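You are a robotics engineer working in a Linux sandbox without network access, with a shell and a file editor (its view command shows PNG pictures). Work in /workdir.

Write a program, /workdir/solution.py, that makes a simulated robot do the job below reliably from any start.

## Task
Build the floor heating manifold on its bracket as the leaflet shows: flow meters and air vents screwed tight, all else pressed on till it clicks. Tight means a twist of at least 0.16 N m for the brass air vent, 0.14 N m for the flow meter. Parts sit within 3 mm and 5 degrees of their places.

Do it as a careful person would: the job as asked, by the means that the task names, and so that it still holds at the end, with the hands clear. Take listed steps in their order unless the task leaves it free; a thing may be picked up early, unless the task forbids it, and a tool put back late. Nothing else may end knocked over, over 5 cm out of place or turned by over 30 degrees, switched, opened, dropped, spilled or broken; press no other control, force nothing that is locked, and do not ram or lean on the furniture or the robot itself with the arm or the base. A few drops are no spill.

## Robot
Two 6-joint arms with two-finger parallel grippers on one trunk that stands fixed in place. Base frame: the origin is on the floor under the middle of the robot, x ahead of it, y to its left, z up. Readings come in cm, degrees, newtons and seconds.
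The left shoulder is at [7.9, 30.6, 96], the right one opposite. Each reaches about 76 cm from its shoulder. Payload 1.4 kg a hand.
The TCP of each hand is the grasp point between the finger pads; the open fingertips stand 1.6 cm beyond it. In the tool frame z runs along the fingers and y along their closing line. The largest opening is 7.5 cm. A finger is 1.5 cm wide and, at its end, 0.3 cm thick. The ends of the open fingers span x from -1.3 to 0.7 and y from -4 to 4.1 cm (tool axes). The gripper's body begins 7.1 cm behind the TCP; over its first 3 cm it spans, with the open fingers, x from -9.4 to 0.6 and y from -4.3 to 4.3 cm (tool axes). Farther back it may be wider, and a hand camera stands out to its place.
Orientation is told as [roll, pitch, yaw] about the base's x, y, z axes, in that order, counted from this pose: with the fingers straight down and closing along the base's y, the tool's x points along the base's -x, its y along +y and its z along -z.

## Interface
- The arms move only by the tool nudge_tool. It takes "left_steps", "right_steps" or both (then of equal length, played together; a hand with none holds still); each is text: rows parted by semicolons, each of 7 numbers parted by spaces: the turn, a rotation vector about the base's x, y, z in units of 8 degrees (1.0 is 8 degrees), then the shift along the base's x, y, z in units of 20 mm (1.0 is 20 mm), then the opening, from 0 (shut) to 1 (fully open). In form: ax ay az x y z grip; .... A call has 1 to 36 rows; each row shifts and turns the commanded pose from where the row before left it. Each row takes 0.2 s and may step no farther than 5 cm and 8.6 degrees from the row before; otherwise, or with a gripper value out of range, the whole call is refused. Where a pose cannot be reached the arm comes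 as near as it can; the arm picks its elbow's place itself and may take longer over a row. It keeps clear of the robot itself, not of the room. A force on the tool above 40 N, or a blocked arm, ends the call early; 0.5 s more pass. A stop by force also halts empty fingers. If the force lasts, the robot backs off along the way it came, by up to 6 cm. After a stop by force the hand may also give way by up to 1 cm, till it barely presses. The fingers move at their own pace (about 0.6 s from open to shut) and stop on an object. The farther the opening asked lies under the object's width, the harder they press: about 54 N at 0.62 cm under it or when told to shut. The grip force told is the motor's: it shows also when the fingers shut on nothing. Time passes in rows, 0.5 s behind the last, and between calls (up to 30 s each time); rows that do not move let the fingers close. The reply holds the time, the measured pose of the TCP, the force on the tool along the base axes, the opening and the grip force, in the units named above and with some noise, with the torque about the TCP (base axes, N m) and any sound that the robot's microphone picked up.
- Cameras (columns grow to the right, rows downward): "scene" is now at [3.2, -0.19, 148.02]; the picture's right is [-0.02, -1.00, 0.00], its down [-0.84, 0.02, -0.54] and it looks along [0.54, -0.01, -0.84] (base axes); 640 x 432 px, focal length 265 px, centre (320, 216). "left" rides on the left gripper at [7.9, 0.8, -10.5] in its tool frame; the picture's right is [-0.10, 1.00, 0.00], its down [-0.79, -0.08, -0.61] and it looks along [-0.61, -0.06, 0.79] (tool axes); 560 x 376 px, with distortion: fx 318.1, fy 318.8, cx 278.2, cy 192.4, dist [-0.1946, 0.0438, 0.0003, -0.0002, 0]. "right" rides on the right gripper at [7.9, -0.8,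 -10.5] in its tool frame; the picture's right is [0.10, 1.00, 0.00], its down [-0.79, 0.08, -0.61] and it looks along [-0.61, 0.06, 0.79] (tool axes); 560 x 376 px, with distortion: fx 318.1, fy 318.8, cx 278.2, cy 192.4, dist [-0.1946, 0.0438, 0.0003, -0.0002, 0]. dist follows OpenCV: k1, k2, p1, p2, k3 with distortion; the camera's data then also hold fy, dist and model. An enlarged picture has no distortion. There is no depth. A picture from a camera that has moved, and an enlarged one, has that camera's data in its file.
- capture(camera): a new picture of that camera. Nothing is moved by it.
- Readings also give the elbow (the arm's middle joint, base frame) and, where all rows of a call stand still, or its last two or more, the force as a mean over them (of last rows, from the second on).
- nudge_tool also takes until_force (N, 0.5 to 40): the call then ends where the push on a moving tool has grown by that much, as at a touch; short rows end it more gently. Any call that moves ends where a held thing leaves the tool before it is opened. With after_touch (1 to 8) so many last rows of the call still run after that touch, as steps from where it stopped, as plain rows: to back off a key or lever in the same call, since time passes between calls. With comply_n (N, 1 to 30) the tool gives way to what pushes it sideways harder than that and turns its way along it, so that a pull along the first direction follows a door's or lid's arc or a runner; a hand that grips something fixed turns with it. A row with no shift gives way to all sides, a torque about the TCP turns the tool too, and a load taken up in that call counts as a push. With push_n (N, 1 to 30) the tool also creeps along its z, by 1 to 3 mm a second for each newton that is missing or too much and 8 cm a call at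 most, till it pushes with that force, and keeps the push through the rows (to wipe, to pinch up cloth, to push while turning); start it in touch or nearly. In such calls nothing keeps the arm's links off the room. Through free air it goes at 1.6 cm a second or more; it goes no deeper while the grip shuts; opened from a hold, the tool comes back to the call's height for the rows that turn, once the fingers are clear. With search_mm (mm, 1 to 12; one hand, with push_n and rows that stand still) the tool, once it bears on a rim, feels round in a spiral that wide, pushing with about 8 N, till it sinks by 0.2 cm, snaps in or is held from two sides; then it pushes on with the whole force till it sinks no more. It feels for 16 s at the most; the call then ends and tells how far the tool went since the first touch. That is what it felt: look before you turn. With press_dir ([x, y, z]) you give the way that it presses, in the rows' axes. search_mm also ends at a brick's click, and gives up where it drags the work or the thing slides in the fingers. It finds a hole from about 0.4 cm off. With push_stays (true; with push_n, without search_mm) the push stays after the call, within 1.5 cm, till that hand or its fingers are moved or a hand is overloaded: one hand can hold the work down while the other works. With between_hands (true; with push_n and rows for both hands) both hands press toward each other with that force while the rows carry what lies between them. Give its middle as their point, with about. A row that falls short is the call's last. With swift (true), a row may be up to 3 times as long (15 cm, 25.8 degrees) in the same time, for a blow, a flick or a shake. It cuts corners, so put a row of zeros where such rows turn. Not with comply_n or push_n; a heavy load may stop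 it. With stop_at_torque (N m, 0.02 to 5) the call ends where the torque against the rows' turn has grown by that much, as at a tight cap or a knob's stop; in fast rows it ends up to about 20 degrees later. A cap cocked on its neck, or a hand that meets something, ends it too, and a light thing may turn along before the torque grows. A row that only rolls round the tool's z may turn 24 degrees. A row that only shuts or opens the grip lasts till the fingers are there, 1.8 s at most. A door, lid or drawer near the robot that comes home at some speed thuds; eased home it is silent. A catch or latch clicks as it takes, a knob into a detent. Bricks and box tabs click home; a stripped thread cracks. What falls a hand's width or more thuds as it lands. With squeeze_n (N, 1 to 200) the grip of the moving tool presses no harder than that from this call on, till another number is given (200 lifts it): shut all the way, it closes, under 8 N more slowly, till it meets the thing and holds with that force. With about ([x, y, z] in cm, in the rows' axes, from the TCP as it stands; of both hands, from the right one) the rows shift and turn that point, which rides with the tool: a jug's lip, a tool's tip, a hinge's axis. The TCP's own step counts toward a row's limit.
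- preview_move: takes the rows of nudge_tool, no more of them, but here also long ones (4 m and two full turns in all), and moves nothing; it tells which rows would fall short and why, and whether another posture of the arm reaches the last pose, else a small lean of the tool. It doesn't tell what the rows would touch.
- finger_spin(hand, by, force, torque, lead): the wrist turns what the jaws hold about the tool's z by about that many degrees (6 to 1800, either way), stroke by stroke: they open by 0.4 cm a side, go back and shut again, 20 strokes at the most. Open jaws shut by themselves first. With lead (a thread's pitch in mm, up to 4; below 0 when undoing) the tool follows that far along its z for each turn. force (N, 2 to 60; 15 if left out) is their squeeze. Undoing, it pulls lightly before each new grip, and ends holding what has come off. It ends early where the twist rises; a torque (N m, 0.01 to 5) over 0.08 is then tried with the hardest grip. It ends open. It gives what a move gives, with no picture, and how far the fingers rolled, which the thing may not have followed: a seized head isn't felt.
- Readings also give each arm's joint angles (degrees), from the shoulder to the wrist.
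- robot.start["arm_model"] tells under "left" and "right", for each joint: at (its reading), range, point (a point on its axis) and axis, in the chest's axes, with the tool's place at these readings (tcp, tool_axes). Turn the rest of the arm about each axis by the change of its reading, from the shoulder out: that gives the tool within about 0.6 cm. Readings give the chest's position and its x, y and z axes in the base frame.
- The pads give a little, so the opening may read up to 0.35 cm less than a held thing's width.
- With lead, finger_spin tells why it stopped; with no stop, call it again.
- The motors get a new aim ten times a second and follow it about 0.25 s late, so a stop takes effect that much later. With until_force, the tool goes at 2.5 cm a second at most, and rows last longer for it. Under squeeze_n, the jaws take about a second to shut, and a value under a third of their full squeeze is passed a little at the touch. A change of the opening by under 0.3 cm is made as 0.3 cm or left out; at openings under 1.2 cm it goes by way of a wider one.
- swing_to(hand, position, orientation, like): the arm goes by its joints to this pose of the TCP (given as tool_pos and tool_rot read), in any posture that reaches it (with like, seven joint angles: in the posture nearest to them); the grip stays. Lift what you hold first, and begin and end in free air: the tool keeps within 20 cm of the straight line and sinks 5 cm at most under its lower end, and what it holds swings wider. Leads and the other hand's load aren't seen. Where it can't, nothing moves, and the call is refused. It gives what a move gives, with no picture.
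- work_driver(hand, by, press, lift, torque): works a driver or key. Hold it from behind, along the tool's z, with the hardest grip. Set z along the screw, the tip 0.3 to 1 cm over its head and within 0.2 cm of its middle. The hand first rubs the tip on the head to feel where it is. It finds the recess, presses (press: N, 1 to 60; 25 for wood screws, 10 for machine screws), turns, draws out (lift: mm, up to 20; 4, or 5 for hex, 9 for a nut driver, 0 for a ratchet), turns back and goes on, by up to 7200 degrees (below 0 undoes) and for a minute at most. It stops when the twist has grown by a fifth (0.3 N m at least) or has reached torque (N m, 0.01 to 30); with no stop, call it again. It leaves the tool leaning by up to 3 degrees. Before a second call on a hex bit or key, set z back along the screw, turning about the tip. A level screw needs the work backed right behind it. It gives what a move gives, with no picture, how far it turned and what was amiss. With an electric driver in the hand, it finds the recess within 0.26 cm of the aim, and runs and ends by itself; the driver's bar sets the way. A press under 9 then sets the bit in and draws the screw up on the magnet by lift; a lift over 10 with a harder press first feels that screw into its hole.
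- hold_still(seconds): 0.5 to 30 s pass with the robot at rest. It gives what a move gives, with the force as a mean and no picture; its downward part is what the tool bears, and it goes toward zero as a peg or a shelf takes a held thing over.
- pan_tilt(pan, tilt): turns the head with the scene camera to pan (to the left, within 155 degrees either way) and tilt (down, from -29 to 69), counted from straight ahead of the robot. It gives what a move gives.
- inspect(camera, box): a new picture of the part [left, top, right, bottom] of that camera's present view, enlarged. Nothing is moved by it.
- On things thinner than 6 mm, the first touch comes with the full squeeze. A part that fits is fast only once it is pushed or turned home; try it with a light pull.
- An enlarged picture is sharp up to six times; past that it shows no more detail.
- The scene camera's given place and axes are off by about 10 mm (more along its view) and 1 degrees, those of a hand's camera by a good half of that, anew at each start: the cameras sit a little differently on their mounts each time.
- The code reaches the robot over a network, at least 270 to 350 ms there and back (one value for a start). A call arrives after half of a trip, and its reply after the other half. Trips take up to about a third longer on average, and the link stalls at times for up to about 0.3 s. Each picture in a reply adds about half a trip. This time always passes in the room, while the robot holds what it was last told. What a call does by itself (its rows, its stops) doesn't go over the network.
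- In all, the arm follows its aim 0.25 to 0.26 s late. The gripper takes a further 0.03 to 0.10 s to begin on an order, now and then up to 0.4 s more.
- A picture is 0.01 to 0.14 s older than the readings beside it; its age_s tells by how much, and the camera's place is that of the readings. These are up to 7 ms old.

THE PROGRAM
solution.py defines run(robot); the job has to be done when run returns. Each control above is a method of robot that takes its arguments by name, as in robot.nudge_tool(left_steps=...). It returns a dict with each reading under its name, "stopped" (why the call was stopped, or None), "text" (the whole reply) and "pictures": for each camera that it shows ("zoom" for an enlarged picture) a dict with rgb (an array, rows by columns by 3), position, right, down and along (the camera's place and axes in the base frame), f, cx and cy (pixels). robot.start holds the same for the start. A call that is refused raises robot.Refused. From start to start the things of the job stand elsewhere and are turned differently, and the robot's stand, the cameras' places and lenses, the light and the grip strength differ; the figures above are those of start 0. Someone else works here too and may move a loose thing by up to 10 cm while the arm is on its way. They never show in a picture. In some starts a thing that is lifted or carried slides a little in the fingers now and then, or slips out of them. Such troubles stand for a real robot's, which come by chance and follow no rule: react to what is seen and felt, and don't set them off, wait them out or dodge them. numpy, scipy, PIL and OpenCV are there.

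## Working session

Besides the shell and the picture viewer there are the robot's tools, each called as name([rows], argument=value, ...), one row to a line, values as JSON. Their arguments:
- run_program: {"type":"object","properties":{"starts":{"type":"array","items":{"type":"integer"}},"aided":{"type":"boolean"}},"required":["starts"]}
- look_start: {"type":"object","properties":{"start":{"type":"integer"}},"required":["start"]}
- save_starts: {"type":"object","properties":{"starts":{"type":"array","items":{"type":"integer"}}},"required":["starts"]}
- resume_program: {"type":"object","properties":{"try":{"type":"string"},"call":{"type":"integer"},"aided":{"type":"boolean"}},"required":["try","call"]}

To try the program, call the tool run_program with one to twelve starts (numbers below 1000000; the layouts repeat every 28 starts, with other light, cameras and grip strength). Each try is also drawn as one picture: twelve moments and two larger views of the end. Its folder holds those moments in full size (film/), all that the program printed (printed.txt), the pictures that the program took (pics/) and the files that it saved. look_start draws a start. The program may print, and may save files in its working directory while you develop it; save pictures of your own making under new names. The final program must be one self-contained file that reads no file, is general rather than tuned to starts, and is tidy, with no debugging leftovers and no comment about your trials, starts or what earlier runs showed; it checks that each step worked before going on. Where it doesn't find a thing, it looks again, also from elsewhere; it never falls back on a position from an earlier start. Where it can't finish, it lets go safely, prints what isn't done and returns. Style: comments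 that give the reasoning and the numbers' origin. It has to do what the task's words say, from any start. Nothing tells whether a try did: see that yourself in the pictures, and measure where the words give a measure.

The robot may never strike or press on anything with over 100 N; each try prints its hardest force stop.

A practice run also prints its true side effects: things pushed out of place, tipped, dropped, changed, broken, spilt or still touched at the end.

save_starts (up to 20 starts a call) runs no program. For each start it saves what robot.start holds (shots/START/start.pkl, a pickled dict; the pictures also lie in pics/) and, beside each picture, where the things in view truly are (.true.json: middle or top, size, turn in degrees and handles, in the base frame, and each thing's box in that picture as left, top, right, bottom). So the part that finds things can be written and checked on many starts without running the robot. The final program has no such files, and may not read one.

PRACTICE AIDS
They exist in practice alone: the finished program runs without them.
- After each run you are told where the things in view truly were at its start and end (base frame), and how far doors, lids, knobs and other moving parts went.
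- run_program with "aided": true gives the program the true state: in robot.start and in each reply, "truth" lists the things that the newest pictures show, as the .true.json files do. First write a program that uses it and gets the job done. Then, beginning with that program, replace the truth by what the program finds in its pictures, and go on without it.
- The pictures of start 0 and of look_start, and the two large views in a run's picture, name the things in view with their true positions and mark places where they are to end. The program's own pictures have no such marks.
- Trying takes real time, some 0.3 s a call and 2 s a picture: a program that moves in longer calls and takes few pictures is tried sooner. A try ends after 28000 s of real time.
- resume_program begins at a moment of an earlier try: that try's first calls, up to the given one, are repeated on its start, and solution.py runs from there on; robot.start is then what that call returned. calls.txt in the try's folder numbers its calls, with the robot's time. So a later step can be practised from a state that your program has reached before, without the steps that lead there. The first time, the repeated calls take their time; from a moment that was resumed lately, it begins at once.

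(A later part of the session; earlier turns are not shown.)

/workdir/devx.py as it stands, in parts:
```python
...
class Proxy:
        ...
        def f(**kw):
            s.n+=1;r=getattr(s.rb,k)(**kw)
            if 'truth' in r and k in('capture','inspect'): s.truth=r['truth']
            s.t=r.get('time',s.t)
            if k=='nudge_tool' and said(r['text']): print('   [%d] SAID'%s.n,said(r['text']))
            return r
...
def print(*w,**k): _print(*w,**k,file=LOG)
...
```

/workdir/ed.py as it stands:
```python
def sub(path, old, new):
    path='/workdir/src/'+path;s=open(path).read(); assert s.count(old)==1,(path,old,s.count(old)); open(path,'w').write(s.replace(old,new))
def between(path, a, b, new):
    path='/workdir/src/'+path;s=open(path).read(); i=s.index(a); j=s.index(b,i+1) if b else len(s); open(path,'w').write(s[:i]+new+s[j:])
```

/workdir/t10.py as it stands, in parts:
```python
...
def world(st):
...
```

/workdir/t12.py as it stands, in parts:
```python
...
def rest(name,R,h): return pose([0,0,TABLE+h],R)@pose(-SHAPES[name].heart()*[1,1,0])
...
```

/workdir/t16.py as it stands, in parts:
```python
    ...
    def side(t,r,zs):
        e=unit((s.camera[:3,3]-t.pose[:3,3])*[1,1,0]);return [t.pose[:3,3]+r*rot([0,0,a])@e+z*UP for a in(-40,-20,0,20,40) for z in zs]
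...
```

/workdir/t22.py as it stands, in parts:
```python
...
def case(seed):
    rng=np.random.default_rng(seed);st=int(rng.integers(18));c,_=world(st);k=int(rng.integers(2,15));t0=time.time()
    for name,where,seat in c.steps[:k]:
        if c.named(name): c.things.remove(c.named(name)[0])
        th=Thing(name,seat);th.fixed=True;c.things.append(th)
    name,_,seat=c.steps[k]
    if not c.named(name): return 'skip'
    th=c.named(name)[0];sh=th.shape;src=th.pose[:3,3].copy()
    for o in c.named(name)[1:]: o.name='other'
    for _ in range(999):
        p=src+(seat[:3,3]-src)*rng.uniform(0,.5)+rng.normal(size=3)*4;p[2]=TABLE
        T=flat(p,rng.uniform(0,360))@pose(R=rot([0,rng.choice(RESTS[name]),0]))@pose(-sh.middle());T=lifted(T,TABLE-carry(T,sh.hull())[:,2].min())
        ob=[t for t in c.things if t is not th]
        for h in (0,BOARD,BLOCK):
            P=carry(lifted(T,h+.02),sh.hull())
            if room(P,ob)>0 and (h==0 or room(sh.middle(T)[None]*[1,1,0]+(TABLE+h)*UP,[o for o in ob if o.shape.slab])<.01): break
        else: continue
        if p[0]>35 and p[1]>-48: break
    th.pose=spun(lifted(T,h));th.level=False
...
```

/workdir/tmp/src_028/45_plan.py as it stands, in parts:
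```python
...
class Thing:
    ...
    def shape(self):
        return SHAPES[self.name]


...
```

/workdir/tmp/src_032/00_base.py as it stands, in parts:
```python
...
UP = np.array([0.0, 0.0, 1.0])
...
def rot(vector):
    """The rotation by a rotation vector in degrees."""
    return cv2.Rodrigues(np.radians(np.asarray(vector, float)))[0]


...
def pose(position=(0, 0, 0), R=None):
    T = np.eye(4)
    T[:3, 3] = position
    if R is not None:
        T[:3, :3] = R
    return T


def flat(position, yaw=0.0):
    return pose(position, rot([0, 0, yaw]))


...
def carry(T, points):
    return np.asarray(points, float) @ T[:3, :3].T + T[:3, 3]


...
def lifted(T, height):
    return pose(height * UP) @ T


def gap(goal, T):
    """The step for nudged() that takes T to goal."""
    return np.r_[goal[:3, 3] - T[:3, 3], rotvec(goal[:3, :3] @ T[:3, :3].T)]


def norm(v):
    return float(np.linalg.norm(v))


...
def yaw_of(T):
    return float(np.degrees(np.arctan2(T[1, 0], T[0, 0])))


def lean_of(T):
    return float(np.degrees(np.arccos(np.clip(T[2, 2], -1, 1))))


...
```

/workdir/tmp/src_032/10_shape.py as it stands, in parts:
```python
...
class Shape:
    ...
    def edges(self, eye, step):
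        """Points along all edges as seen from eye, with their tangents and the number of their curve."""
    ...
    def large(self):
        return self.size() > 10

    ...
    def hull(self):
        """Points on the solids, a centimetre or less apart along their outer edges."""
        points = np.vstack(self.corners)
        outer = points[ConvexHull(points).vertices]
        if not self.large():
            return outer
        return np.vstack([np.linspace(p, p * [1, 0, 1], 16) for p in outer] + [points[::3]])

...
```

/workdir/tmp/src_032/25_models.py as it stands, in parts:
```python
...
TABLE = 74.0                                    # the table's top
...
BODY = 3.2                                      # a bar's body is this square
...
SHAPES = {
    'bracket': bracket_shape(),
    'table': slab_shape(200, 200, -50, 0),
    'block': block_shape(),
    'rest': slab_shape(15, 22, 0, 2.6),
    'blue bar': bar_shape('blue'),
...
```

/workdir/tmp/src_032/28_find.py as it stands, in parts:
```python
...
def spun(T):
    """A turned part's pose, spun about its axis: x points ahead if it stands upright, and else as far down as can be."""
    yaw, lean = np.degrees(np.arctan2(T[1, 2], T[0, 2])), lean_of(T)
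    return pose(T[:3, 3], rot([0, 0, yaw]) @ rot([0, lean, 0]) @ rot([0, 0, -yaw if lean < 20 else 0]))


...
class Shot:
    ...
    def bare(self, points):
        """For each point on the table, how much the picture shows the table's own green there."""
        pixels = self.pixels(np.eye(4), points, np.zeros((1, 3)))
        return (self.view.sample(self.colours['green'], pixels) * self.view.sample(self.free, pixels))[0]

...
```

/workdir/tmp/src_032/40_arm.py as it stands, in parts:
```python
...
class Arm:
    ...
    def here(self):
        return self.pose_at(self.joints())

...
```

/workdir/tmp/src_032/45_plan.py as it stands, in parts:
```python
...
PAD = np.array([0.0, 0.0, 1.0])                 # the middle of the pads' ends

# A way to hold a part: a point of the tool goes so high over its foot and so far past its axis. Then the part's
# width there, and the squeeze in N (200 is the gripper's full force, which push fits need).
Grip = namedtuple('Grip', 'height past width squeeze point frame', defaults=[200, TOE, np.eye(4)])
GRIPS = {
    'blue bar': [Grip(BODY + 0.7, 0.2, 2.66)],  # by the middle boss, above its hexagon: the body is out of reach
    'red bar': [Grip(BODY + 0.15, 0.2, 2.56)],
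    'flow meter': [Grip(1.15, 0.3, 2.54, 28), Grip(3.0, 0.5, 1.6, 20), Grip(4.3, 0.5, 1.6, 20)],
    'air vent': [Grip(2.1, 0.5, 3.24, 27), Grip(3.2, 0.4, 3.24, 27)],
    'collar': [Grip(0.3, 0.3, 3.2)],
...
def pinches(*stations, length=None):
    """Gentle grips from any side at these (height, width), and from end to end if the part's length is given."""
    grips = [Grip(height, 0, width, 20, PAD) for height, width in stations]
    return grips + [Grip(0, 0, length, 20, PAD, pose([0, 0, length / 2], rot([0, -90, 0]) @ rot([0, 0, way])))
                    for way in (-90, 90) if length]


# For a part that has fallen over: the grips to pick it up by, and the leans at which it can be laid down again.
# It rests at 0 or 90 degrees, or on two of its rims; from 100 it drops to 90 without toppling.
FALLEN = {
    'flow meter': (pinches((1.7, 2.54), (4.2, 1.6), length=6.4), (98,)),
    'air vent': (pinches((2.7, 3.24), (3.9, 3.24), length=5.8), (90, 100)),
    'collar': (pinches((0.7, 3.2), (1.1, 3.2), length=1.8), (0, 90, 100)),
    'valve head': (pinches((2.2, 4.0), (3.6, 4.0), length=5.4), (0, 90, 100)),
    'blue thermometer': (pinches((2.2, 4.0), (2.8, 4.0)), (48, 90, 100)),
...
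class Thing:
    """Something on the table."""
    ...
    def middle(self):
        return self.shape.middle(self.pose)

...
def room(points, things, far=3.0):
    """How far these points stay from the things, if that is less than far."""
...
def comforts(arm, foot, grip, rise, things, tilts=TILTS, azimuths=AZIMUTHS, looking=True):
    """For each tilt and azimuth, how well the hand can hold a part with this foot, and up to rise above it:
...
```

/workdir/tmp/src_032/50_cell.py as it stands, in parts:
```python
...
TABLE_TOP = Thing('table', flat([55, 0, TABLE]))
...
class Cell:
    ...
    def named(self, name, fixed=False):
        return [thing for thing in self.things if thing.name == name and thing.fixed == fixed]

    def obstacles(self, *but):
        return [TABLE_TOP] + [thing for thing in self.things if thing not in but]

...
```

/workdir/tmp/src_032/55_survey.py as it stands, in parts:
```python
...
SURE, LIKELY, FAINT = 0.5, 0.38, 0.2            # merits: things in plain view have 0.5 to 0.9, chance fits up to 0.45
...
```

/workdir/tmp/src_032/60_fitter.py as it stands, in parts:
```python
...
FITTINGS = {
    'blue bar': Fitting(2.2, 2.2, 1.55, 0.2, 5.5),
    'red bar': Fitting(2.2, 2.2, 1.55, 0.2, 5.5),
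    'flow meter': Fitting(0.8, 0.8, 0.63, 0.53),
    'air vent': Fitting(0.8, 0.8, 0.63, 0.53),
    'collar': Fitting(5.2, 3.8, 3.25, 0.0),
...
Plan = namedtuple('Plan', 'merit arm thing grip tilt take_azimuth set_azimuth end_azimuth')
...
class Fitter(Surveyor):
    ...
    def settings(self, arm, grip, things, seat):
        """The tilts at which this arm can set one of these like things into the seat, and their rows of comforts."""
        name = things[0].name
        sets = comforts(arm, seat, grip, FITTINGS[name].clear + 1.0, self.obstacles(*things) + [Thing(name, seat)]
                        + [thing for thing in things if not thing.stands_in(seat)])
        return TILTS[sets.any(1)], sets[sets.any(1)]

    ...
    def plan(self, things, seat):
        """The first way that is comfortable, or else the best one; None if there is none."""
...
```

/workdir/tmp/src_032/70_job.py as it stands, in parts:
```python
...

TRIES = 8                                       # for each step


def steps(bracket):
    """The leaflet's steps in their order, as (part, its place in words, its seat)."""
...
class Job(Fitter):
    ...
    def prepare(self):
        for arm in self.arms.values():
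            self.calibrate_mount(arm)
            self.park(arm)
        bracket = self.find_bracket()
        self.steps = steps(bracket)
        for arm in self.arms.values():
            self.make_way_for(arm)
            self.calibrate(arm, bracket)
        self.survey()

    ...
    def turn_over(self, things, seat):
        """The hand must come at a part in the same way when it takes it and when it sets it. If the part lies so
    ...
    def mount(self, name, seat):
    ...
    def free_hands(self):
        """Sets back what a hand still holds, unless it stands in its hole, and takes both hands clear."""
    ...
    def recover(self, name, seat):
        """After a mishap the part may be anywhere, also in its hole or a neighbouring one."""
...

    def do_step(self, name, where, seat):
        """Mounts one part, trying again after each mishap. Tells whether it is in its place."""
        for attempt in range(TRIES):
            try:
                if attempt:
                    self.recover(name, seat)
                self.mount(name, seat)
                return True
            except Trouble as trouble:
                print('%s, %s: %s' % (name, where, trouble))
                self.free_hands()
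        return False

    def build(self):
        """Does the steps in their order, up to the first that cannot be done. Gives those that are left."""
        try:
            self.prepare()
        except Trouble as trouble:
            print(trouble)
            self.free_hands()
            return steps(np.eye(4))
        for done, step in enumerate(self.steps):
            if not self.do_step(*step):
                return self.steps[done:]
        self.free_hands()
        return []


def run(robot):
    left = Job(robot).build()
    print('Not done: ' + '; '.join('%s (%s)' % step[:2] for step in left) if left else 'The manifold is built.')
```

```bash
cd /workdir; sed -i "s#'src/#'#g" tmp/e1.py; python - <<'E'
s=open('/workdir/tmp/e1.py').read()
i=s.index("sub('45_plan.py',\"\"\"    things = [thing for thing in things if room")
s=s[:i]+'''sub('45_plan.py',"""    things = [thing for thing in things if room(foot[None, :3, 3], [thing], 22) < 22]
""","""    things = [thing for thing in things if room(foot[None, :3, 3], [thing], 22) < 22]
    # The toe is meant to come close to what the part stands on, or to the body of a bar.
    lowered = [Thing(thing.name, thing.pose @ pose(-0.4 * UP) if thing.pose is foot else lifted(thing.pose, -0.4))
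               for thing in things]
""")
sub('45_plan.py',"""        if least > 0:                           # the toe is meant to come close to what the part stands on
            least = min(least, (room(carry(T, fingers) + 0.4 * UP, things) - 0.2) / 0.4)
""","""        if least > 0:
            least = min(least, (room(carry(T, fingers), lowered) - 0.2) / 0.4)
""")
sub('45_plan.py',"""FALLEN = {
""","""FALLEN = {
    'blue bar': (GRIPS['blue bar'], ()),
    'red bar': (GRIPS['red bar'], ()),
""")
sub('45_plan.py',"""        self.caught = False  ""","""        self.aloft = False                      # it has been lifted, and not yet set down or into a hole
        self.caught = False  """)
sub('60_fitter.py',"""        arm.load = FITTINGS[arm.held.name].weight
""","""        arm.load, arm.held.aloft = FITTINGS[arm.held.name].weight, True
""")
sub('60_fitter.py',"""        thing.pose = T if thing.shape.large() else spun(T)
""","""        thing.pose, thing.aloft = T if thing.shape.large() else spun(T), False
""")
sub('70_job.py',"""        thing.pose = lifted(seat, fitting.loose)
""","""        thing.pose, thing.aloft = lifted(seat, fitting.loose), False
""")
sub('70_job.py',"""                    off = gap(arm.here() @ arm.hold, arm.held.pose)
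                    if norm(off[:2]) > 1 or off[2] > 1:
""","""                    if arm.held.aloft:
""")
between('70_job.py','    def lays(','    def turn_over(',\'\'\'    def lays(self, thing, seat):
        """Poses in which the part could be laid down, the most promising first, each with its promise: a bar on its
        rest, another part well within the bare table near the robot, from where it can be brought to its seat."""
        others = [other for other in self.things if other is not thing and not other.shape.slab]
        if thing.shape.large():
            slots = [rest.pose @ pose([x, 0, RIBS]) for rest in self.named('rest') for x in (-4, 0, 4)]
            return [(1.0, T) for T in slots if room(carry(T, thing.shape.hull()), others) > 1.5]
        spots = {np.argmax(np.minimum(self.leeway, 6) - 0.25 * np.linalg.norm(self.bare - [41, y, TABLE], axis=1))
                 for y in range(-36, 37, 12)}
        ways = [(arm, grip, *self.settings(arm, grip, [thing], seat)) for arm in self.arms.values() for grip in GRIPS[thing.name]]
        lays = []
        for spot, lean, heading in product(self.bare[list(spots)], FALLEN[thing.name][1], range(0, 360, 30)):
            T = flat(spot, heading) @ pose(R=rot([0, lean, 0])) @ pose(-thing.shape.middle())
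            T = lifted(T, TABLE - carry(T, thing.shape.hull())[:, 2].min())
            if room(carry(T, thing.shape.hull()), self.obstacles(thing)[1:]) > 1.5:
                onward = [np.minimum(comforts(arm, T, grip, 2.5, self.obstacles(thing), tilts, [0])[:, 0], sets.max(1)).max()
                          for arm, grip, tilts, sets in ways if len(tilts)]
                # Short ways count more: the part is carried low and not near the table's edges.
                lays.append(((0.1 + min(max(onward, default=0), 0.5)) * np.exp(-norm(spot - thing.middle()) / 40), T))
        return sorted(lays, key=lambda lay: -lay[0])

    def turning(self, thing, seat):
        """The best way to pick up a fallen part and lay it down anew, as (plan, its new pose); None if there is none."""
        picks, best, tilts = [], None, np.arange(-180, 180, 5)
        for arm, grip in product(self.arms.values(), FALLEN[thing.name][0]):
            # Across its axis a part can be gripped from all round, from end to end only in one way.
            around = np.arange(-180, 180, 15) if lean_of(grip.frame) < 1 else np.zeros(1, int)
            takes = np.minimum(comforts(arm, thing.pose, grip, 2.5, self.obstacles(), tilts, around), 0.6)
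            picks += [(arm, grip, around, tilts[takes.any(1)], takes[takes.any(1)])] if takes.any() else []
        for promise, T in self.lays(thing, seat) if picks else ():
            if best and best[0].merit > 0.5 * promise:
                break
            for arm, grip, around, tilts, takes in picks:
                # A bar keeps its heading in the hand; a turned part is spun so that the closing line is level.
                sides = around if thing.shape.large() else around[around % 180 == 0]
                puts = comforts(arm, T, grip, 2.5, self.obstacles(thing), tilts, sides, looking=False)
                if thing.shape.large():
                    takes = puts = np.minimum(takes, puts)
                both = np.minimum(takes.max(1), puts.max(1)) * promise
                k = both.argmax()
                if both[k] > (best[0].merit if best else 0):
                    best = Plan(both[k], arm, thing, grip, tilts[k], around[takes[k].argmax()], sides[puts[k].argmax()], None), T
        return best

\'\'\')
sub('55_survey.py',"""                if merit > FAINT:
""","""                if merit > SURE and SHAPES[name].large():       # its length tells how far off it is
                    self.things.append(Thing(name, T))
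                elif merit > FAINT:
""")
'''
open('/workdir/tmp/e1.py','w').write(s)
E
PYTHONPATH=/workdir python tmp/e1.py; grep -n "swing(" src/*.py
cat > t31.py <<'E'
# offline: rolled bars -> can the planner get them to the seat?
exec(open('t10.py').read().split("def job")[0])
def settle_on(sh,xy,yaw,roll,ob):
    best=None;H=np.vstack([np.linspace(p*[1,0,1]+[0,-13.5,0],p*[1,0,1]+[0,13.5,0],40) for p in sh.corners[0][::2]]+sh.corners[1:])
    for pitch in np.arange(-12,12.1,1.5):
        T=flat([*xy,0],yaw)@pose(R=rot([pitch,0,0])@rot([0,roll,0]))@pose([0,-.5,-1.6])
        for z in np.arange(75,86,.1):
            if room(carry(lifted(T,z),H),ob)>0: break
        if not best or z<best[0]: best=z,lifted(T,z)
    return best[1]
def case(seed):
    rng=np.random.default_rng(seed);st=int(rng.integers(18));c,_=world(st);k=int(rng.integers(2));t0=time.time()
    for name,where,seat in c.steps[:k]:
        if c.named(name): c.things.remove(c.named(name)[0])
        th=Thing(name,seat);th.fixed=True;c.things.append(th)
    name,_,seat=c.steps[k]
    if not c.named(name): return 'skip'
    th=c.named(name)[0];sh=th.shape;src=th.pose[:3,3].copy();s=rng.uniform(0,.4)
    p=src+(seat[:3,3]-src)*s+rng.normal(size=3)*1.5;roll=rng.choice([-90,90])
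    th.pose=settle_on(sh,p[:2],yaw_of(th.pose)*(1-s*rng.uniform(.5,1)),roll,c.obstacles(th));th.level=False
    def d(T): return '%s l%d y%d'%(sh.middle(T).round().astype(int),lean_of(T),np.degrees(np.arctan2(-T[0,1],T[1,1])))
    out=['%d L%d %s r%d %s'%(seed,st,name,roll,d(th.pose))]
    for _ in range(3):
        p=c.plan([th],seat)
        if p and p.merit>.15: out.append('OK %s %.2f t%d a%d'%(p.arm.side[0],p.merit,p.tilt,p.take_azimuth));break
        t=c.turning(th,seat)
        if not t: out.append('STUCK'+(' (plan %.2f)'%p.merit if p else ''));break
        th.pose=t[1];out.append('%s%s %.2f t%d a%d -> %s'%(t[0].arm.side[0],'E' if lean_of(t[0].grip.frame)>1 else '',t[0].merit,t[0].tilt,t[0].take_azimuth,d(th.pose)))
    return ' | '.join(out)+' %.0fs'%(time.time()-t0)
if __name__=='__main__':
    from multiprocessing import Pool
    a=list(map(int,sys.argv[1:]))
    with Pool(2) as p:
        for r in p.imap(case,range(*a) if len(a)==2 else a): print(r,flush=True)
E
export OMP_NUM_THREADS=1 OPENBLAS_NUM_THREADS=1; timeout 570 python t31.py 0 24
```

```text
src/40_arm.py:193:    def swing(self, start, end, pace):
src/50_cell.py:131:            if all(self.clearance(arm, arm.pose_at(q)) > margin for a, b in legs for q in arm.swing(a, b, 1.5)):
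src/50_cell.py:133:        return [q for a, b in legs for q in arm.swing(a, b, 2.5 if arm.held else 4.0)]
0 L15 red bar r90 [54 28 78] l90 y77 | OK l 0.81 t55 a-45 2s
1 L8 red bar r90 [53 18 78] l90 y59 | OK l 0.50 t60 a-22 2s
2 L15 blue bar r90 [51 16 77] l90 y78 | OK l 0.29 t80 a0 2s
3 L14 blue bar r-90 [51 18 78] l90 y92 | l 0.60 t70 a-165 -> [50 21 78] l0 y100 | OK l 1.19 t40 a-45 6s
4 L13 red bar r-90 [57 18 78] l90 y88 | STUCK 4s
5 L12 red bar r-90 [53 22 78] l90 y68 | l 0.60 t-45 a0 -> [48 24 78] l0 y89 | OK l 0.98 t50 a-52 5s
6 L8 red bar r90 [47 28 78] l90 y80 | OK l 0.80 t45 a-15 2s
7 L17 red bar r-90 [56 19 78] l90 y93 | STUCK 3s
8 L12 blue bar r-90 [48 14 78] l90 y63 | l 0.60 t40 a-180 -> [48 24 78] l0 y89 | OK l 1.19 t40 a-37 7s
9 L7 red bar r90 [47 19 78] l90 y83 | OK l 0.80 t55 a-45 1s
10 L13 red bar r-90 [52 21 78] l90 y100 | STUCK 3s
11 L2 blue bar r-90 [51 17 78] l90 y77 | l 0.60 t60 a-165 -> [48 23 78] l0 y87 | OK l 1.19 t40 a-37 6s
12 L11 blue bar r-90 [49  9 78] l90 y75 | STUCK 4s
13 L16 red bar r90 [58 24 77] l90 y72 | OK l 0.40 t60 a-30 2s
14 L2 red bar r-90 [48 22 78] l90 y75 | l 0.60 t55 a-150 -> [48 23 78] l0 y87 | OK l 0.98 t50 a-52 5s
15 L16 red bar r90 [54 23 78] l90 y71 | OK l 0.70 t55 a-30 2s
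16 L9 red bar r-90 [58 29 78] l90 y70 | l 0.54 t65 a-165 -> [54 26 78] l0 y84 | OK l 0.98 t50 a-52 4s
17 L13 red bar r-90 [52 20 78] l90 y103 | STUCK 4s
18 L16 blue bar r90 [55 18 76] l90 y76 | OK l 0.87 t75 a-7 1s
19 L10 blue bar r-90 [54 12 85] l90 y55 | OK r 1.02 t30 a82 5s
20 L16 blue bar r-90 [56 23 77] l90 y89 | l 0.37 t70 a-150 -> [55 28 78] l0 y100 | OK l 1.19 t40 a-45 5s
21 L5 red bar r90 [53 28 78] l90 y69 | OK l 0.80 t55 a-45 1s
22 L13 blue bar r-90 [53 13 78] l90 y100 | l 0.39 t70 a-150 -> [54 16 78] l0 y108 | OK l 1.15 t40 a-60 6s
23 L0 red bar r90 [52 16 78] l90 y95 | OK l 0.74 t55 a-15 2s
```

```bash
cd /workdir; cat > tmp/e2.py <<'E'
from ed import *
sub('45_plan.py',"""# For a part that has fallen over""","""# A bar on its side can be shifted by its body, between the middle port and the next one toward the heavy nut.
BY_BODY = [Grip(0, 0, BODY, 200, np.array([0, 0, 1.3]), pose([0, 2.75, BODY / 2], ENDWISE[way])) for way in (0, 1)]
# For a part that has fallen over""")
sub('45_plan.py',"""    return grips + [Grip(0, 0, length, 20, PAD, pose([0, 0, length / 2], rot([0, -90, 0]) @ rot([0, 0, way])))
                    for way in (-90, 90) if length]
""","""    return grips + [Grip(0, 0, length, 20, PAD, pose([0, 0, length / 2], R)) for R in ENDWISE if length]
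""")
sub('45_plan.py',"ENDWISE[way])) for way in (0, 1)]","R)) for R in ENDWISE]")
sub('45_plan.py',"""
# A way to hold""","""ENDWISE = [rot([0, -90, 0]) @ rot([0, 0, way]) for way in (-90, 90)]    # frames with their y along a part's axis

# A way to hold""")
sub('45_plan.py',"""    'blue bar': (GRIPS['blue bar'], ()),
    'red bar': (GRIPS['red bar'], ()),
""","""    'blue bar': (GRIPS['blue bar'] + BY_BODY, (0, -90, 90)),
    'red bar': (GRIPS['red bar'] + BY_BODY, (0, -90, 90)),
""")
sub('70_job.py',"""            slots = [rest.pose @ pose([x, 0, RIBS]) for rest in self.named('rest') for x in (-4, 0, 4)]
            return [(1.0, T) for T in slots if room(carry(T, thing.shape.hull()), others) > 1.5]
""","""            # Upright is best. On its side it is best far from the bracket, with its bosses turned toward the robot.
            lays = [((0.1 if lean else 1) + 0.005 * x, rest.pose @ flat([x, 0, RIBS + BODY / 2], lean / 5)
                     @ pose(R=rot([0, lean, 0])) @ pose(-BODY / 2 * UP))
                    for rest in self.named('rest') for lean in FALLEN[thing.name][1] for x in (4, 0, -4)]
            return sorted((lay for lay in lays if room(carry(lay[1], thing.shape.hull()), others) > 1.5), key=lambda lay: -lay[0])
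""")
E
PYTHONPATH=/workdir python tmp/e2.py; export OMP_NUM_THREADS=1 OPENBLAS_NUM_THREADS=1; timeout 570 python t31.py 4 7 10 12 17 $(seq 24 48)
```

```text
4 L13 red bar r-90 [57 18 78] l90 y88 | l 0.07 t90 a-165 -> [52 24 78] l90 y90 | l 0.50 t70 a-135 -> [52 23 78] l0 y108 | OK l 0.79 t55 a-45 10s
7 L17 red bar r-90 [56 19 78] l90 y93 | l 0.05 t90 a-165 -> [52 32 78] l90 y96 | l 0.61 t65 a-165 -> [52 32 78] l0 y114 | OK l 0.98 t50 a-52 8s
10 L13 red bar r-90 [52 21 78] l90 y100 | l 0.07 t80 a-165 -> [52 24 78] l90 y90 | l 0.50 t70 a-135 -> [52 23 78] l0 y108 | OK l 0.79 t55 a-45 10s
12 L11 blue bar r-90 [49  9 78] l90 y75 | STUCK 5s
17 L13 red bar r-90 [52 20 78] l90 y103 | l 0.07 t90 a-165 -> [52 24 78] l90 y90 | l 0.50 t70 a-135 -> [52 23 78] l0 y108 | OK l 0.79 t55 a-45 10s
24 L6 blue bar r90 [53 19 78] l90 y72 | OK l 0.79 t75 a-7 3s
25 L9 blue bar r90 [53 23 78] l90 y83 | OK l 0.90 t70 a-7 2s
26 L15 blue bar r-90 [53 23 78] l90 y78 | OK l 0.26 t65 a-105 3s
27 L0 red bar r-90 [52 22 78] l90 y105 | l 0.07 t80 a-165 -> [49 28 78] l90 y95 | l 0.61 t45 a-165 -> [49 28 78] l0 y113 | OK l 0.80 t55 a-45 10s
28 L11 red bar r90 [49 13 78] l90 y74 | OK l 0.73 t55 a-15 3s
29 L16 blue bar r90 [54 22 78] l90 y85 | OK l 0.30 t80 a-15 3s
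30 L1 blue bar r-90 [53 11 78] l90 y88 | STUCK 4s
31 L9 red bar r90 [56 32 78] l90 y82 | OK l 0.80 t55 a-45 2s
32 L15 blue bar r-90 [51 18 78] l90 y65 | l 0.59 t-40 a0 -> [51 23 78] l0 y85 | OK l 1.19 t40 a-37 6s
33 L15 blue bar r-90 [52 17 78] l90 y68 | l 0.59 t60 a-150 -> [51 23 78] l0 y85 | OK l 1.19 t40 a-37 6s
34 L1 blue bar r-90 [57  8 82] l90 y67 | l 0.59 t55 a-150 -> [54 15 78] l0 y100 | OK l 1.16 t40 a-52 9s
35 L1 blue bar r90 [56 12 78] l90 y86 | OK l 0.55 t75 a-7 3s
36 L6 blue bar r-90 [54 19 78] l90 y74 | l 0.47 t65 a-150 -> [54 23 78] l0 y85 | OK l 1.19 t40 a-45 6s
37 L2 red bar r90 [50 24 78] l90 y64 | OK l 0.81 t55 a-45 2s
38 L4 blue bar r-90 [51 19 78] l90 y87 | OK l 0.17 t65 a-105 2s
39 L17 red bar r-90 [55 23 78] l90 y99 | l 0.07 t90 a-165 -> [52 32 78] l90 y96 | l 0.61 t65 a-165 -> [52 32 78] l0 y114 | OK l 0.98 t50 a-52 8s
40 L10 red bar r-90 [56 22 78] l90 y66 | l 0.13 t-55 a15 -> [55 29 78] l0 y83 | OK l 0.98 t50 a-52 5s
41 L11 red bar r-90 [49 16 78] l90 y85 | l 0.05 t95 a-180 -> [46 24 78] l90 y93 | l 0.59 t70 a-150 -> [46 24 78] l0 y111 | OK l 1.03 t45 a-52 8s
42 L1 red bar r90 [56 19 78] l90 y84 | OK l 0.80 t55 a-45 1s
43 L9 red bar r90 [54 32 78] l90 y82 | OK l 0.81 t55 a-45 2s
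44 L12 blue bar r90 [50 23 78] l90 y83 | OK l 0.29 t80 a0 3s
45 L16 red bar r-90 [56 30 78] l90 y81 | l 0.59 t70 a-150 -> [53 36 78] l0 y100 | OK l 0.98 t50 a-52 5s
46 L9 red bar r90 [55 34 78] l90 y81 | OK l 0.80 t55 a-45 1s
47 L1 red bar r-90 [53 11 83] l90 y81 | l 0.59 t70 a-165 -> [53 22 78] l0 y100 | OK l 0.80 t55 a-45 8s
48 L2 blue bar r90 [49 20 78] l90 y70 | OK l 0.88 t70 a-7 2s
```

```bash
cd /workdir; cat > t32.py <<'E'
exec(open('t31.py').read().split("def case")[0])
for st,p,yaw,name in((11,(49,9),75,'blue bar'),(1,(53,11),88,'blue bar'),(13,(57,18),88,'red bar')):
    c,_=world(st);th=c.named(name)[0]
    th.pose=settle_on(th.shape,p,yaw,-90,c.obstacles(th));print(th.pose[:3,3],c.things[0].pose[:3,3])
    tilts=np.arange(-180,180,5)
    for arm in c.arms.values():
        for g in BY_BODY:
            for ob in (c.obstacles(),[TABLE_TOP,th],[TABLE_TOP]):
                t=comforts(arm,th.pose,g,2.5,ob,tilts,[0])[:,0];print(arm.side,len(ob),[(int(a),round(float(b),2)) for a,b in zip(tilts,t) if b][:12])
E
python t32.py
```

```text
[49.9  10.42 77.87] [47.5 -6.5 74. ]
left 19 []
left 2 []
left 1 []
left 19 [(-175, 0.1), (-170, 0.25), (-165, 0.23), (-160, 0.15), (-155, 0.15), (-150, 0.15), (-145, 0.15), (-140, 0.02)]
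left 2 [(-175, 0.1), (-170, 0.25), (-165, 0.23), (-160, 0.15), (-155, 0.15), (-150, 0.15), (-145, 0.15), (-140, 0.02)]
left 1 [(-180, 0.58), (-175, 1.0), (-170, 1.0), (-165, 1.0), (-160, 1.0), (-155, 1.0), (-150, 1.0), (-145, 1.0), (-140, 1.0), (-135, 1.0), (-130, 1.0), (-125, 1.0)]
right 19 []
right 2 []
right 1 [(125, 0.28), (130, 0.33), (135, 0.35), (140, 0.35), (145, 0.34), (150, 0.32), (155, 0.29), (160, 0.25), (165, 0.09)]
right 19 [(-145, 0.15), (-140, 0.02)]
right 2 [(-145, 0.15), (-140, 0.02)]
right 1 [(-145, 0.29), (-140, 0.85), (-135, 1.0), (-130, 1.0), (-125, 1.0), (-120, 1.0), (-115, 0.39)]
[53.55 12.58 77.86] [52.5 -6.5 74. ]
left 19 []
left 2 []
left 1 []
left 19 [(-170, 0.25), (-165, 0.23), (-160, 0.15), (-155, 0.15), (-150, 0.15), (-145, 0.15), (-140, 0.02)]
left 2 [(-170, 0.25), (-165, 0.23), (-160, 0.15), (-155, 0.15), (-150, 0.15), (-145, 0.15), (-140, 0.02)]
left 1 [(-170, 1.0), (-165, 1.0), (-160, 1.0), (-155, 1.0), (-150, 1.0), (-145, 1.0), (-140, 1.0), (-135, 1.0), (-130, 1.0), (-125, 1.0), (-120, 1.0), (-115, 0.72)]
right 19 []
right 2 []
right 1 []
right 19 []
right 2 []
right 1 [(-135, 0.8), (-130, 1.0), (-125, 1.0), (-120, 1.0), (-115, 0.72)]
[57.55 19.58 83.13] [52.5 -6.5 74. ]
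left 19 []
left 2 []
left 1 []
left 19 [(-175, 0.09), (-170, 0.25), (-165, 0.23), (-160, 0.15), (-155, 0.15), (-150, 0.15), (-145, 0.15), (-140, 0.15), (-135, 0.15), (-130, 0.0)]
left 2 [(-175, 0.09), (-170, 0.25), (-165, 0.23), (-160, 0.15), (-155, 0.15), (-150, 0.15), (-145, 0.15), (-140, 0.15), (-135, 0.15), (-130, 0.0)]
left 1 [(-175, 0.09), (-170, 1.0), (-165, 1.0), (-160, 1.0), (-155, 1.0), (-150, 1.0), (-145, 1.0), (-140, 1.0), (-135, 1.0), (-130, 1.0), (-125, 1.0), (-120, 1.0)]
right 19 []
right 2 []
right 1 []
right 19 []
right 2 []
right 1 [(-110, 0.72), (-105, 0.8)]
```

```bash
cd /workdir; cat > tmp/e3.py <<'E'
from ed import *
sub('70_job.py',"""            lays = [((0.1 if lean else 1) + 0.005 * x, rest.pose @ flat([x, 0, RIBS + BODY / 2], lean / 5)
                     @ pose(R=rot([0, lean, 0])) @ pose(-BODY / 2 * UP))
                    for rest in self.named('rest') for lean in FALLEN[thing.name][1] for x in (4, 0, -4)]
""","""            lays = [((0.1 + 0.001 * abs(turn) if lean else 1) + 0.005 * x,
                     rest.pose @ flat([x, 0, RIBS + BODY / 2], turn) @ pose(R=rot([0, lean, 0])) @ pose(-BODY / 2 * UP))
                    for rest, lean, x in product(self.named('rest'), FALLEN[thing.name][1], (4, 0, -4)) for turn in {0, lean / 5}]
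""")
sub('70_job.py',"""TRIES = 8                                       # for each step
""","""# The parts that the leaflet shows in one picture may be mounted in any order: if one kind cannot be got at, the
# other is done first, which makes room.
STAGES = (('blue bar', 'red bar'), ('flow meter', 'air vent'), ('collar',), ('valve head',), ('red thermometer', 'blue thermometer'))
ROUNDS, TRIES = 3, 3                            # for each stage, and for each step within a round
""")
between('70_job.py','    def do_step(','def run(robot)','''    def do_step(self, name, where, seat):
        """Mounts one part, looking at the table anew after each mishap. Tells whether it is in its place."""
        for _ in range(TRIES):
            try:
                if self.mishap:
                    self.recover(*self.mishap)
                self.mishap = None
                self.mount(name, seat)
                return True
            except Trouble as trouble:
                print('%s, %s: %s' % (name, where, trouble))
                self.mishap = self.mishap or (name, seat)
                self.free_hands()
        return False

    def build(self):
        """Does the stages in their order, up to the first that cannot be finished. Gives the steps that are left."""
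        try:
            self.prepare()
        except Trouble as trouble:
            print(trouble)
            self.free_hands()
            return steps(np.eye(4))
        left = self.steps
        for stage in STAGES:
            for name in stage * ROUNDS:
                for step in [step for step in left if step[0] == name]:
                    if not self.do_step(*step):
                        break
                    left = [other for other in left if other is not step]
            if any(step[0] in stage for step in left):
                break
        self.free_hands()
        return left


''')
sub('70_job.py',"        self.steps = steps(bracket)\n","        self.steps, self.mishap = steps(bracket), None\n")
E
PYTHONPATH=/workdir python tmp/e3.py; export OMP_NUM_THREADS=1 OPENBLAS_NUM_THREADS=1; timeout 100 python t31.py 12 30 4
python - <<'E'
s=open('/workdir/t22.py').read()
s=s.replace("    for o in c.named(name)[1:]: o.name='other'\n","""    th=c.named(name)[int(rng.integers(len(c.named(name))))];src=th.pose[:3,3].copy();seat0=seat
    for st_ in STAGES:
        if name in st_:
            c.things=[t for t in c.things if t.name not in st_ or t is th]
            todo=[s for s in c.steps if s[0] in st_];last=[s for s in todo if s[0]==name][-1];seat=last[2]
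            for s in todo:
                if s is not last: f=Thing(s[0],s[2]);f.fixed=True;c.things.append(f)
""").replace("(seat[:3,3]-src)*rng.uniform(0,.5)+rng.normal(size=3)*4","(seat0[:3,3]-src)*rng.uniform(0,.5)+rng.normal(size=3)*3")
open('/workdir/t22.py','w').write(s)
E
timeout 460 python t22.py 100 160
```

```text
12 L11 blue bar r-90 [49  9 78] l90 y75 | l 0.05 t90 a-165 -> [49 16 78] l90 y111 | l 0.05 t80 a-165 -> [49 16 78] l90 y111 | l 0.05 t80 a-165 -> [49 16 78] l90 y111 13s
30 L1 blue bar r-90 [53 11 78] l90 y88 | l 0.05 t85 a-165 -> [54 14 78] l90 y100 | l 0.05 t85 a-165 -> [54 14 78] l90 y100 | l 0.05 t85 a-165 -> [54 14 78] l90 y100 12s
4 L13 red bar r-90 [57 18 78] l90 y88 | l 0.08 t90 a-165 -> [52 24 78] l90 y90 | l 0.50 t70 a-135 -> [52 23 78] l0 y108 | OK l 0.79 t55 a-45 9s
100 L13 s12 valve head [ 47 -30  76] l90 h-145 | r 0.29 -> [ 41 -24  77] l0 h0 | OK r 0.71 t50 28s
101 L5 s14 blue thermometer [ 56 -28  78] l180 h-27 | r 0.24 -> [ 41 -24  76] l90 h90 | OK r 1.08 t60 16s
102 L7 s4 flow meter [ 66 -38  77] l98 h166 | r 0.16 -> [ 38 -27  75] l98 h90 | OK r 0.76 t65 20s
103 L9 s6 air vent [ 61 -37  78] l90 h37 | r 0.20 -> [ 38 -33  76] l90 h29 | OK r 0.88 t70 22s
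104 L12 s12 valve head [ 47 -28  76] l90 h-88 | OK r 0.67 t60 6s
105 L5 s10 valve head [ 41 -38  77] l180 h-41 | r 0.29 -> [ 41 -29  76] l90 h0 | OK r 0.52 t70 31s
106 L9 s14 blue thermometer [ 55 -37  78] l180 h69 | r 0.25 -> [ 41 -36  76] l90 h0 | OK r 1.00 t80 17s
107 L1 s10 valve head [ 51 -35  78] l90 h149 | r 0.27 -> [ 41 -36  77] l0 h0 | OK r 0.71 t50 30s
108 L0 s13 red thermometer [ 64 -21  77] l48 h27 | OK r 0.20 t80 3s
109 L9 s9 collar [49 -8 76] l0 h0 | r 0.03 -> [ 41 -12  76] l90 h90 | OK r 1.04 t65 17s
110 L10 s14 blue thermometer [ 60 -28  78] l180 h-44 | r 0.22 -> [ 41 -24  76] l90 h90 | OK r 1.08 t60 17s
111 L8 s3 flow meter [ 61 -27  77] l98 h-72 | OK r 0.41 t70 7s
112 L3 s3 flow meter [ 61 -31  77] l98 h-62 | r 0.21 -> [ 41 -36  75] l98 h-90 | OK r 0.67 t65 22s
113 L5 s2 flow meter [ 60 -31  77] l98 h178 | r 0.23 -> [ 47 -44  75] l98 h90 | OK r 0.58 t70 24s
114 L2 s11 valve head [ 48 -27  76] l90 h156 | r 0.28 -> [ 39 -22  77] l0 h0 | OK r 0.71 t50 32s
115 L11 s11 valve head [ 38 -31  77] l179 h65 | r 0.30 -> [ 38 -37  76] l90 h0 | OK r 0.55 t70 32s
116 L4 s4 flow meter [ 68 -30  77] l98 h-144 | r 0.17 -> [ 39 -40  75] l98 h-120 | OK r 0.76 t65 21s
117 L2 s13 red thermometer [ 55 -23  78] l48 h-120 | OK r 0.29 t60 3s
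118 L7 s14 blue thermometer [ 54 -20  77] l180 h-71 | r 0.06 -> [ 41 -24  76] l100 h90 | OK r 1.02 t65 17s
119 L7 s14 blue thermometer [ 49 -25  76] l180 h8 | r 0.27 -> [ 41 -24  76] l90 h90 | OK r 1.08 t60 16s
120 L5 s13 red thermometer [ 53 -28  78] l48 h-157 | r 0.26 -> [ 41 -24  75] l48 h90 | OK r 0.86 t65 14s
121 L4 s10 valve head [ 44 -11  76] l90 h160 | r 0.29 -> [ 41 -19  77] l0 h0 | OK r 0.71 t50 27s
122 L15 s12 valve head [ 44 -30  76] l90 h-178 | r 0.29 -> [ 41 -38  77] l0 h0 | OK r 0.71 t50 29s
123 L0 s10 valve head [ 48 -28  76] l90 h-27 | OK r 0.46 t75 6s
124 L15 s12 valve head [ 44 -28  76] l90 h-22 | OK r 0.53 t70 6s
125 L8 s13 red thermometer [ 54 -16  77] l48 h-79 | OK r 0.41 t50 3s
126 L5 s2 flow meter [ 72 -21  75] l98 h-65 | STUCK 7s
127 L9 s2 flow meter [ 63 -29  77] l98 h-14 | r 0.19 -> [ 38 -33  75] l98 h-30 | OK r 0.54 t70 22s
128 L12 s10 valve head [ 44 -24  77] l180 h16 | r 0.28 -> [ 39 -17  76] l90 h59 | OK l 0.63 t60 30s
129 L9 s6 air vent [ 58 -34  78] l90 h-74 | OK r 0.76 t75 6s
130 L13 s7 collar [46 -6 75] l0 h0 | OK r 1.15 t40 2s
131 L8 s10 valve head [ 53 -14  78] l180 h35 | r 0.24 -> [ 38 -12  76] l90 h90 | OK r 0.67 t60 29s
132 L15 s3 flow meter [ 63 -20  75] l98 h-166 | r 0.21 -> [ 41 -19  75] l98 h119 | OK r 0.76 t65 19s
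133 L9 s14 blue thermometer [ 50 -29  78] l48 h85 | OK r 1.08 t60 2s
134 L14 s14 blue thermometer [ 53 -28  78] l48 h-73 | OK r 1.08 t60 2s
135 L8 s9 collar [ 43 -12  76] l180 h66 | l 0.26 -> [ 37 -12  76] l90 h-90 | OK r 0.81 t60 14s
136 L17 s3 flow meter [ 67 -28  77] l98 h55 | r 0.17 -> [ 48 -44  75] l98 h-120 | OK r 0.76 t65 22s
137 L8 s13 red thermometer [55 -7 77] l180 h-117 | STUCK 5s
138 L11 s9 collar [ 35 -15  75] l180 h95 | l 0.21 -> [37  6 76] l100 h59 | OK l 0.53 t75 15s
139 L7 s7 collar [38 -2 75] l180 h-82 | l 0.30 -> [42  4 76] l100 h59 | OK l 0.53 t70 13s
140 L11 s10 valve head [ 49 -34  78] l90 h168 | r 0.23 -> [ 38 -33  77] l0 h0 | OK r 0.71 t50 31s
141 L7 s11 valve head [ 41 -43  77] l180 h138 | r 0.29 -> [ 41 -34  76] l90 h0 | OK r 0.49 t70 28s
142 L0 s2 flow meter [ 69 -23  75] l98 h26 | r 0.03 -> [ 39 -28  75] l98 h0 | OK r 0.47 t75 20s
143 L16 s7 collar [39 -9 75] l179 h-77 | l 0.27 -> [ 43 -14  76] l100 h-30 | OK r 0.38 t75 13s
144 L5 s12 valve head [ 40 -36  77] l180 h26 | r 0.29 -> [ 41 -44  76] l90 h0 | OK r 0.47 t75 27s
145 L9 s9 collar [ 42 -11  75] l0 h0 | OK r 1.12 t45 2s
146 L15 s12 valve head [ 44 -34  77] l180 h57 | r 0.29 -> [ 39 -41  76] l90 h0 | OK r 0.56 t70 26s
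147 L1 s14 blue thermometer [ 53 -25  75] l48 h101 | OK r 0.91 t80 2s
148 L1 s10 valve head [ 48 -21  77] l90 h-50 | OK r 0.29 t80 5s
149 L5 s3 flow meter [ 68 -20  75] l98 h-43 | r 0.01 -> [39 -9 75] l98 h90 | OK r 0.76 t65 18s
150 L9 s2 flow meter [ 64 -16  76] l98 h-151 | r 0.11 -> [ 39 -12  75] l98 h119 | OK r 0.76 t65 18s
151 L13 s8 collar [55 -9 76] l180 h2 | STUCK 4s
```

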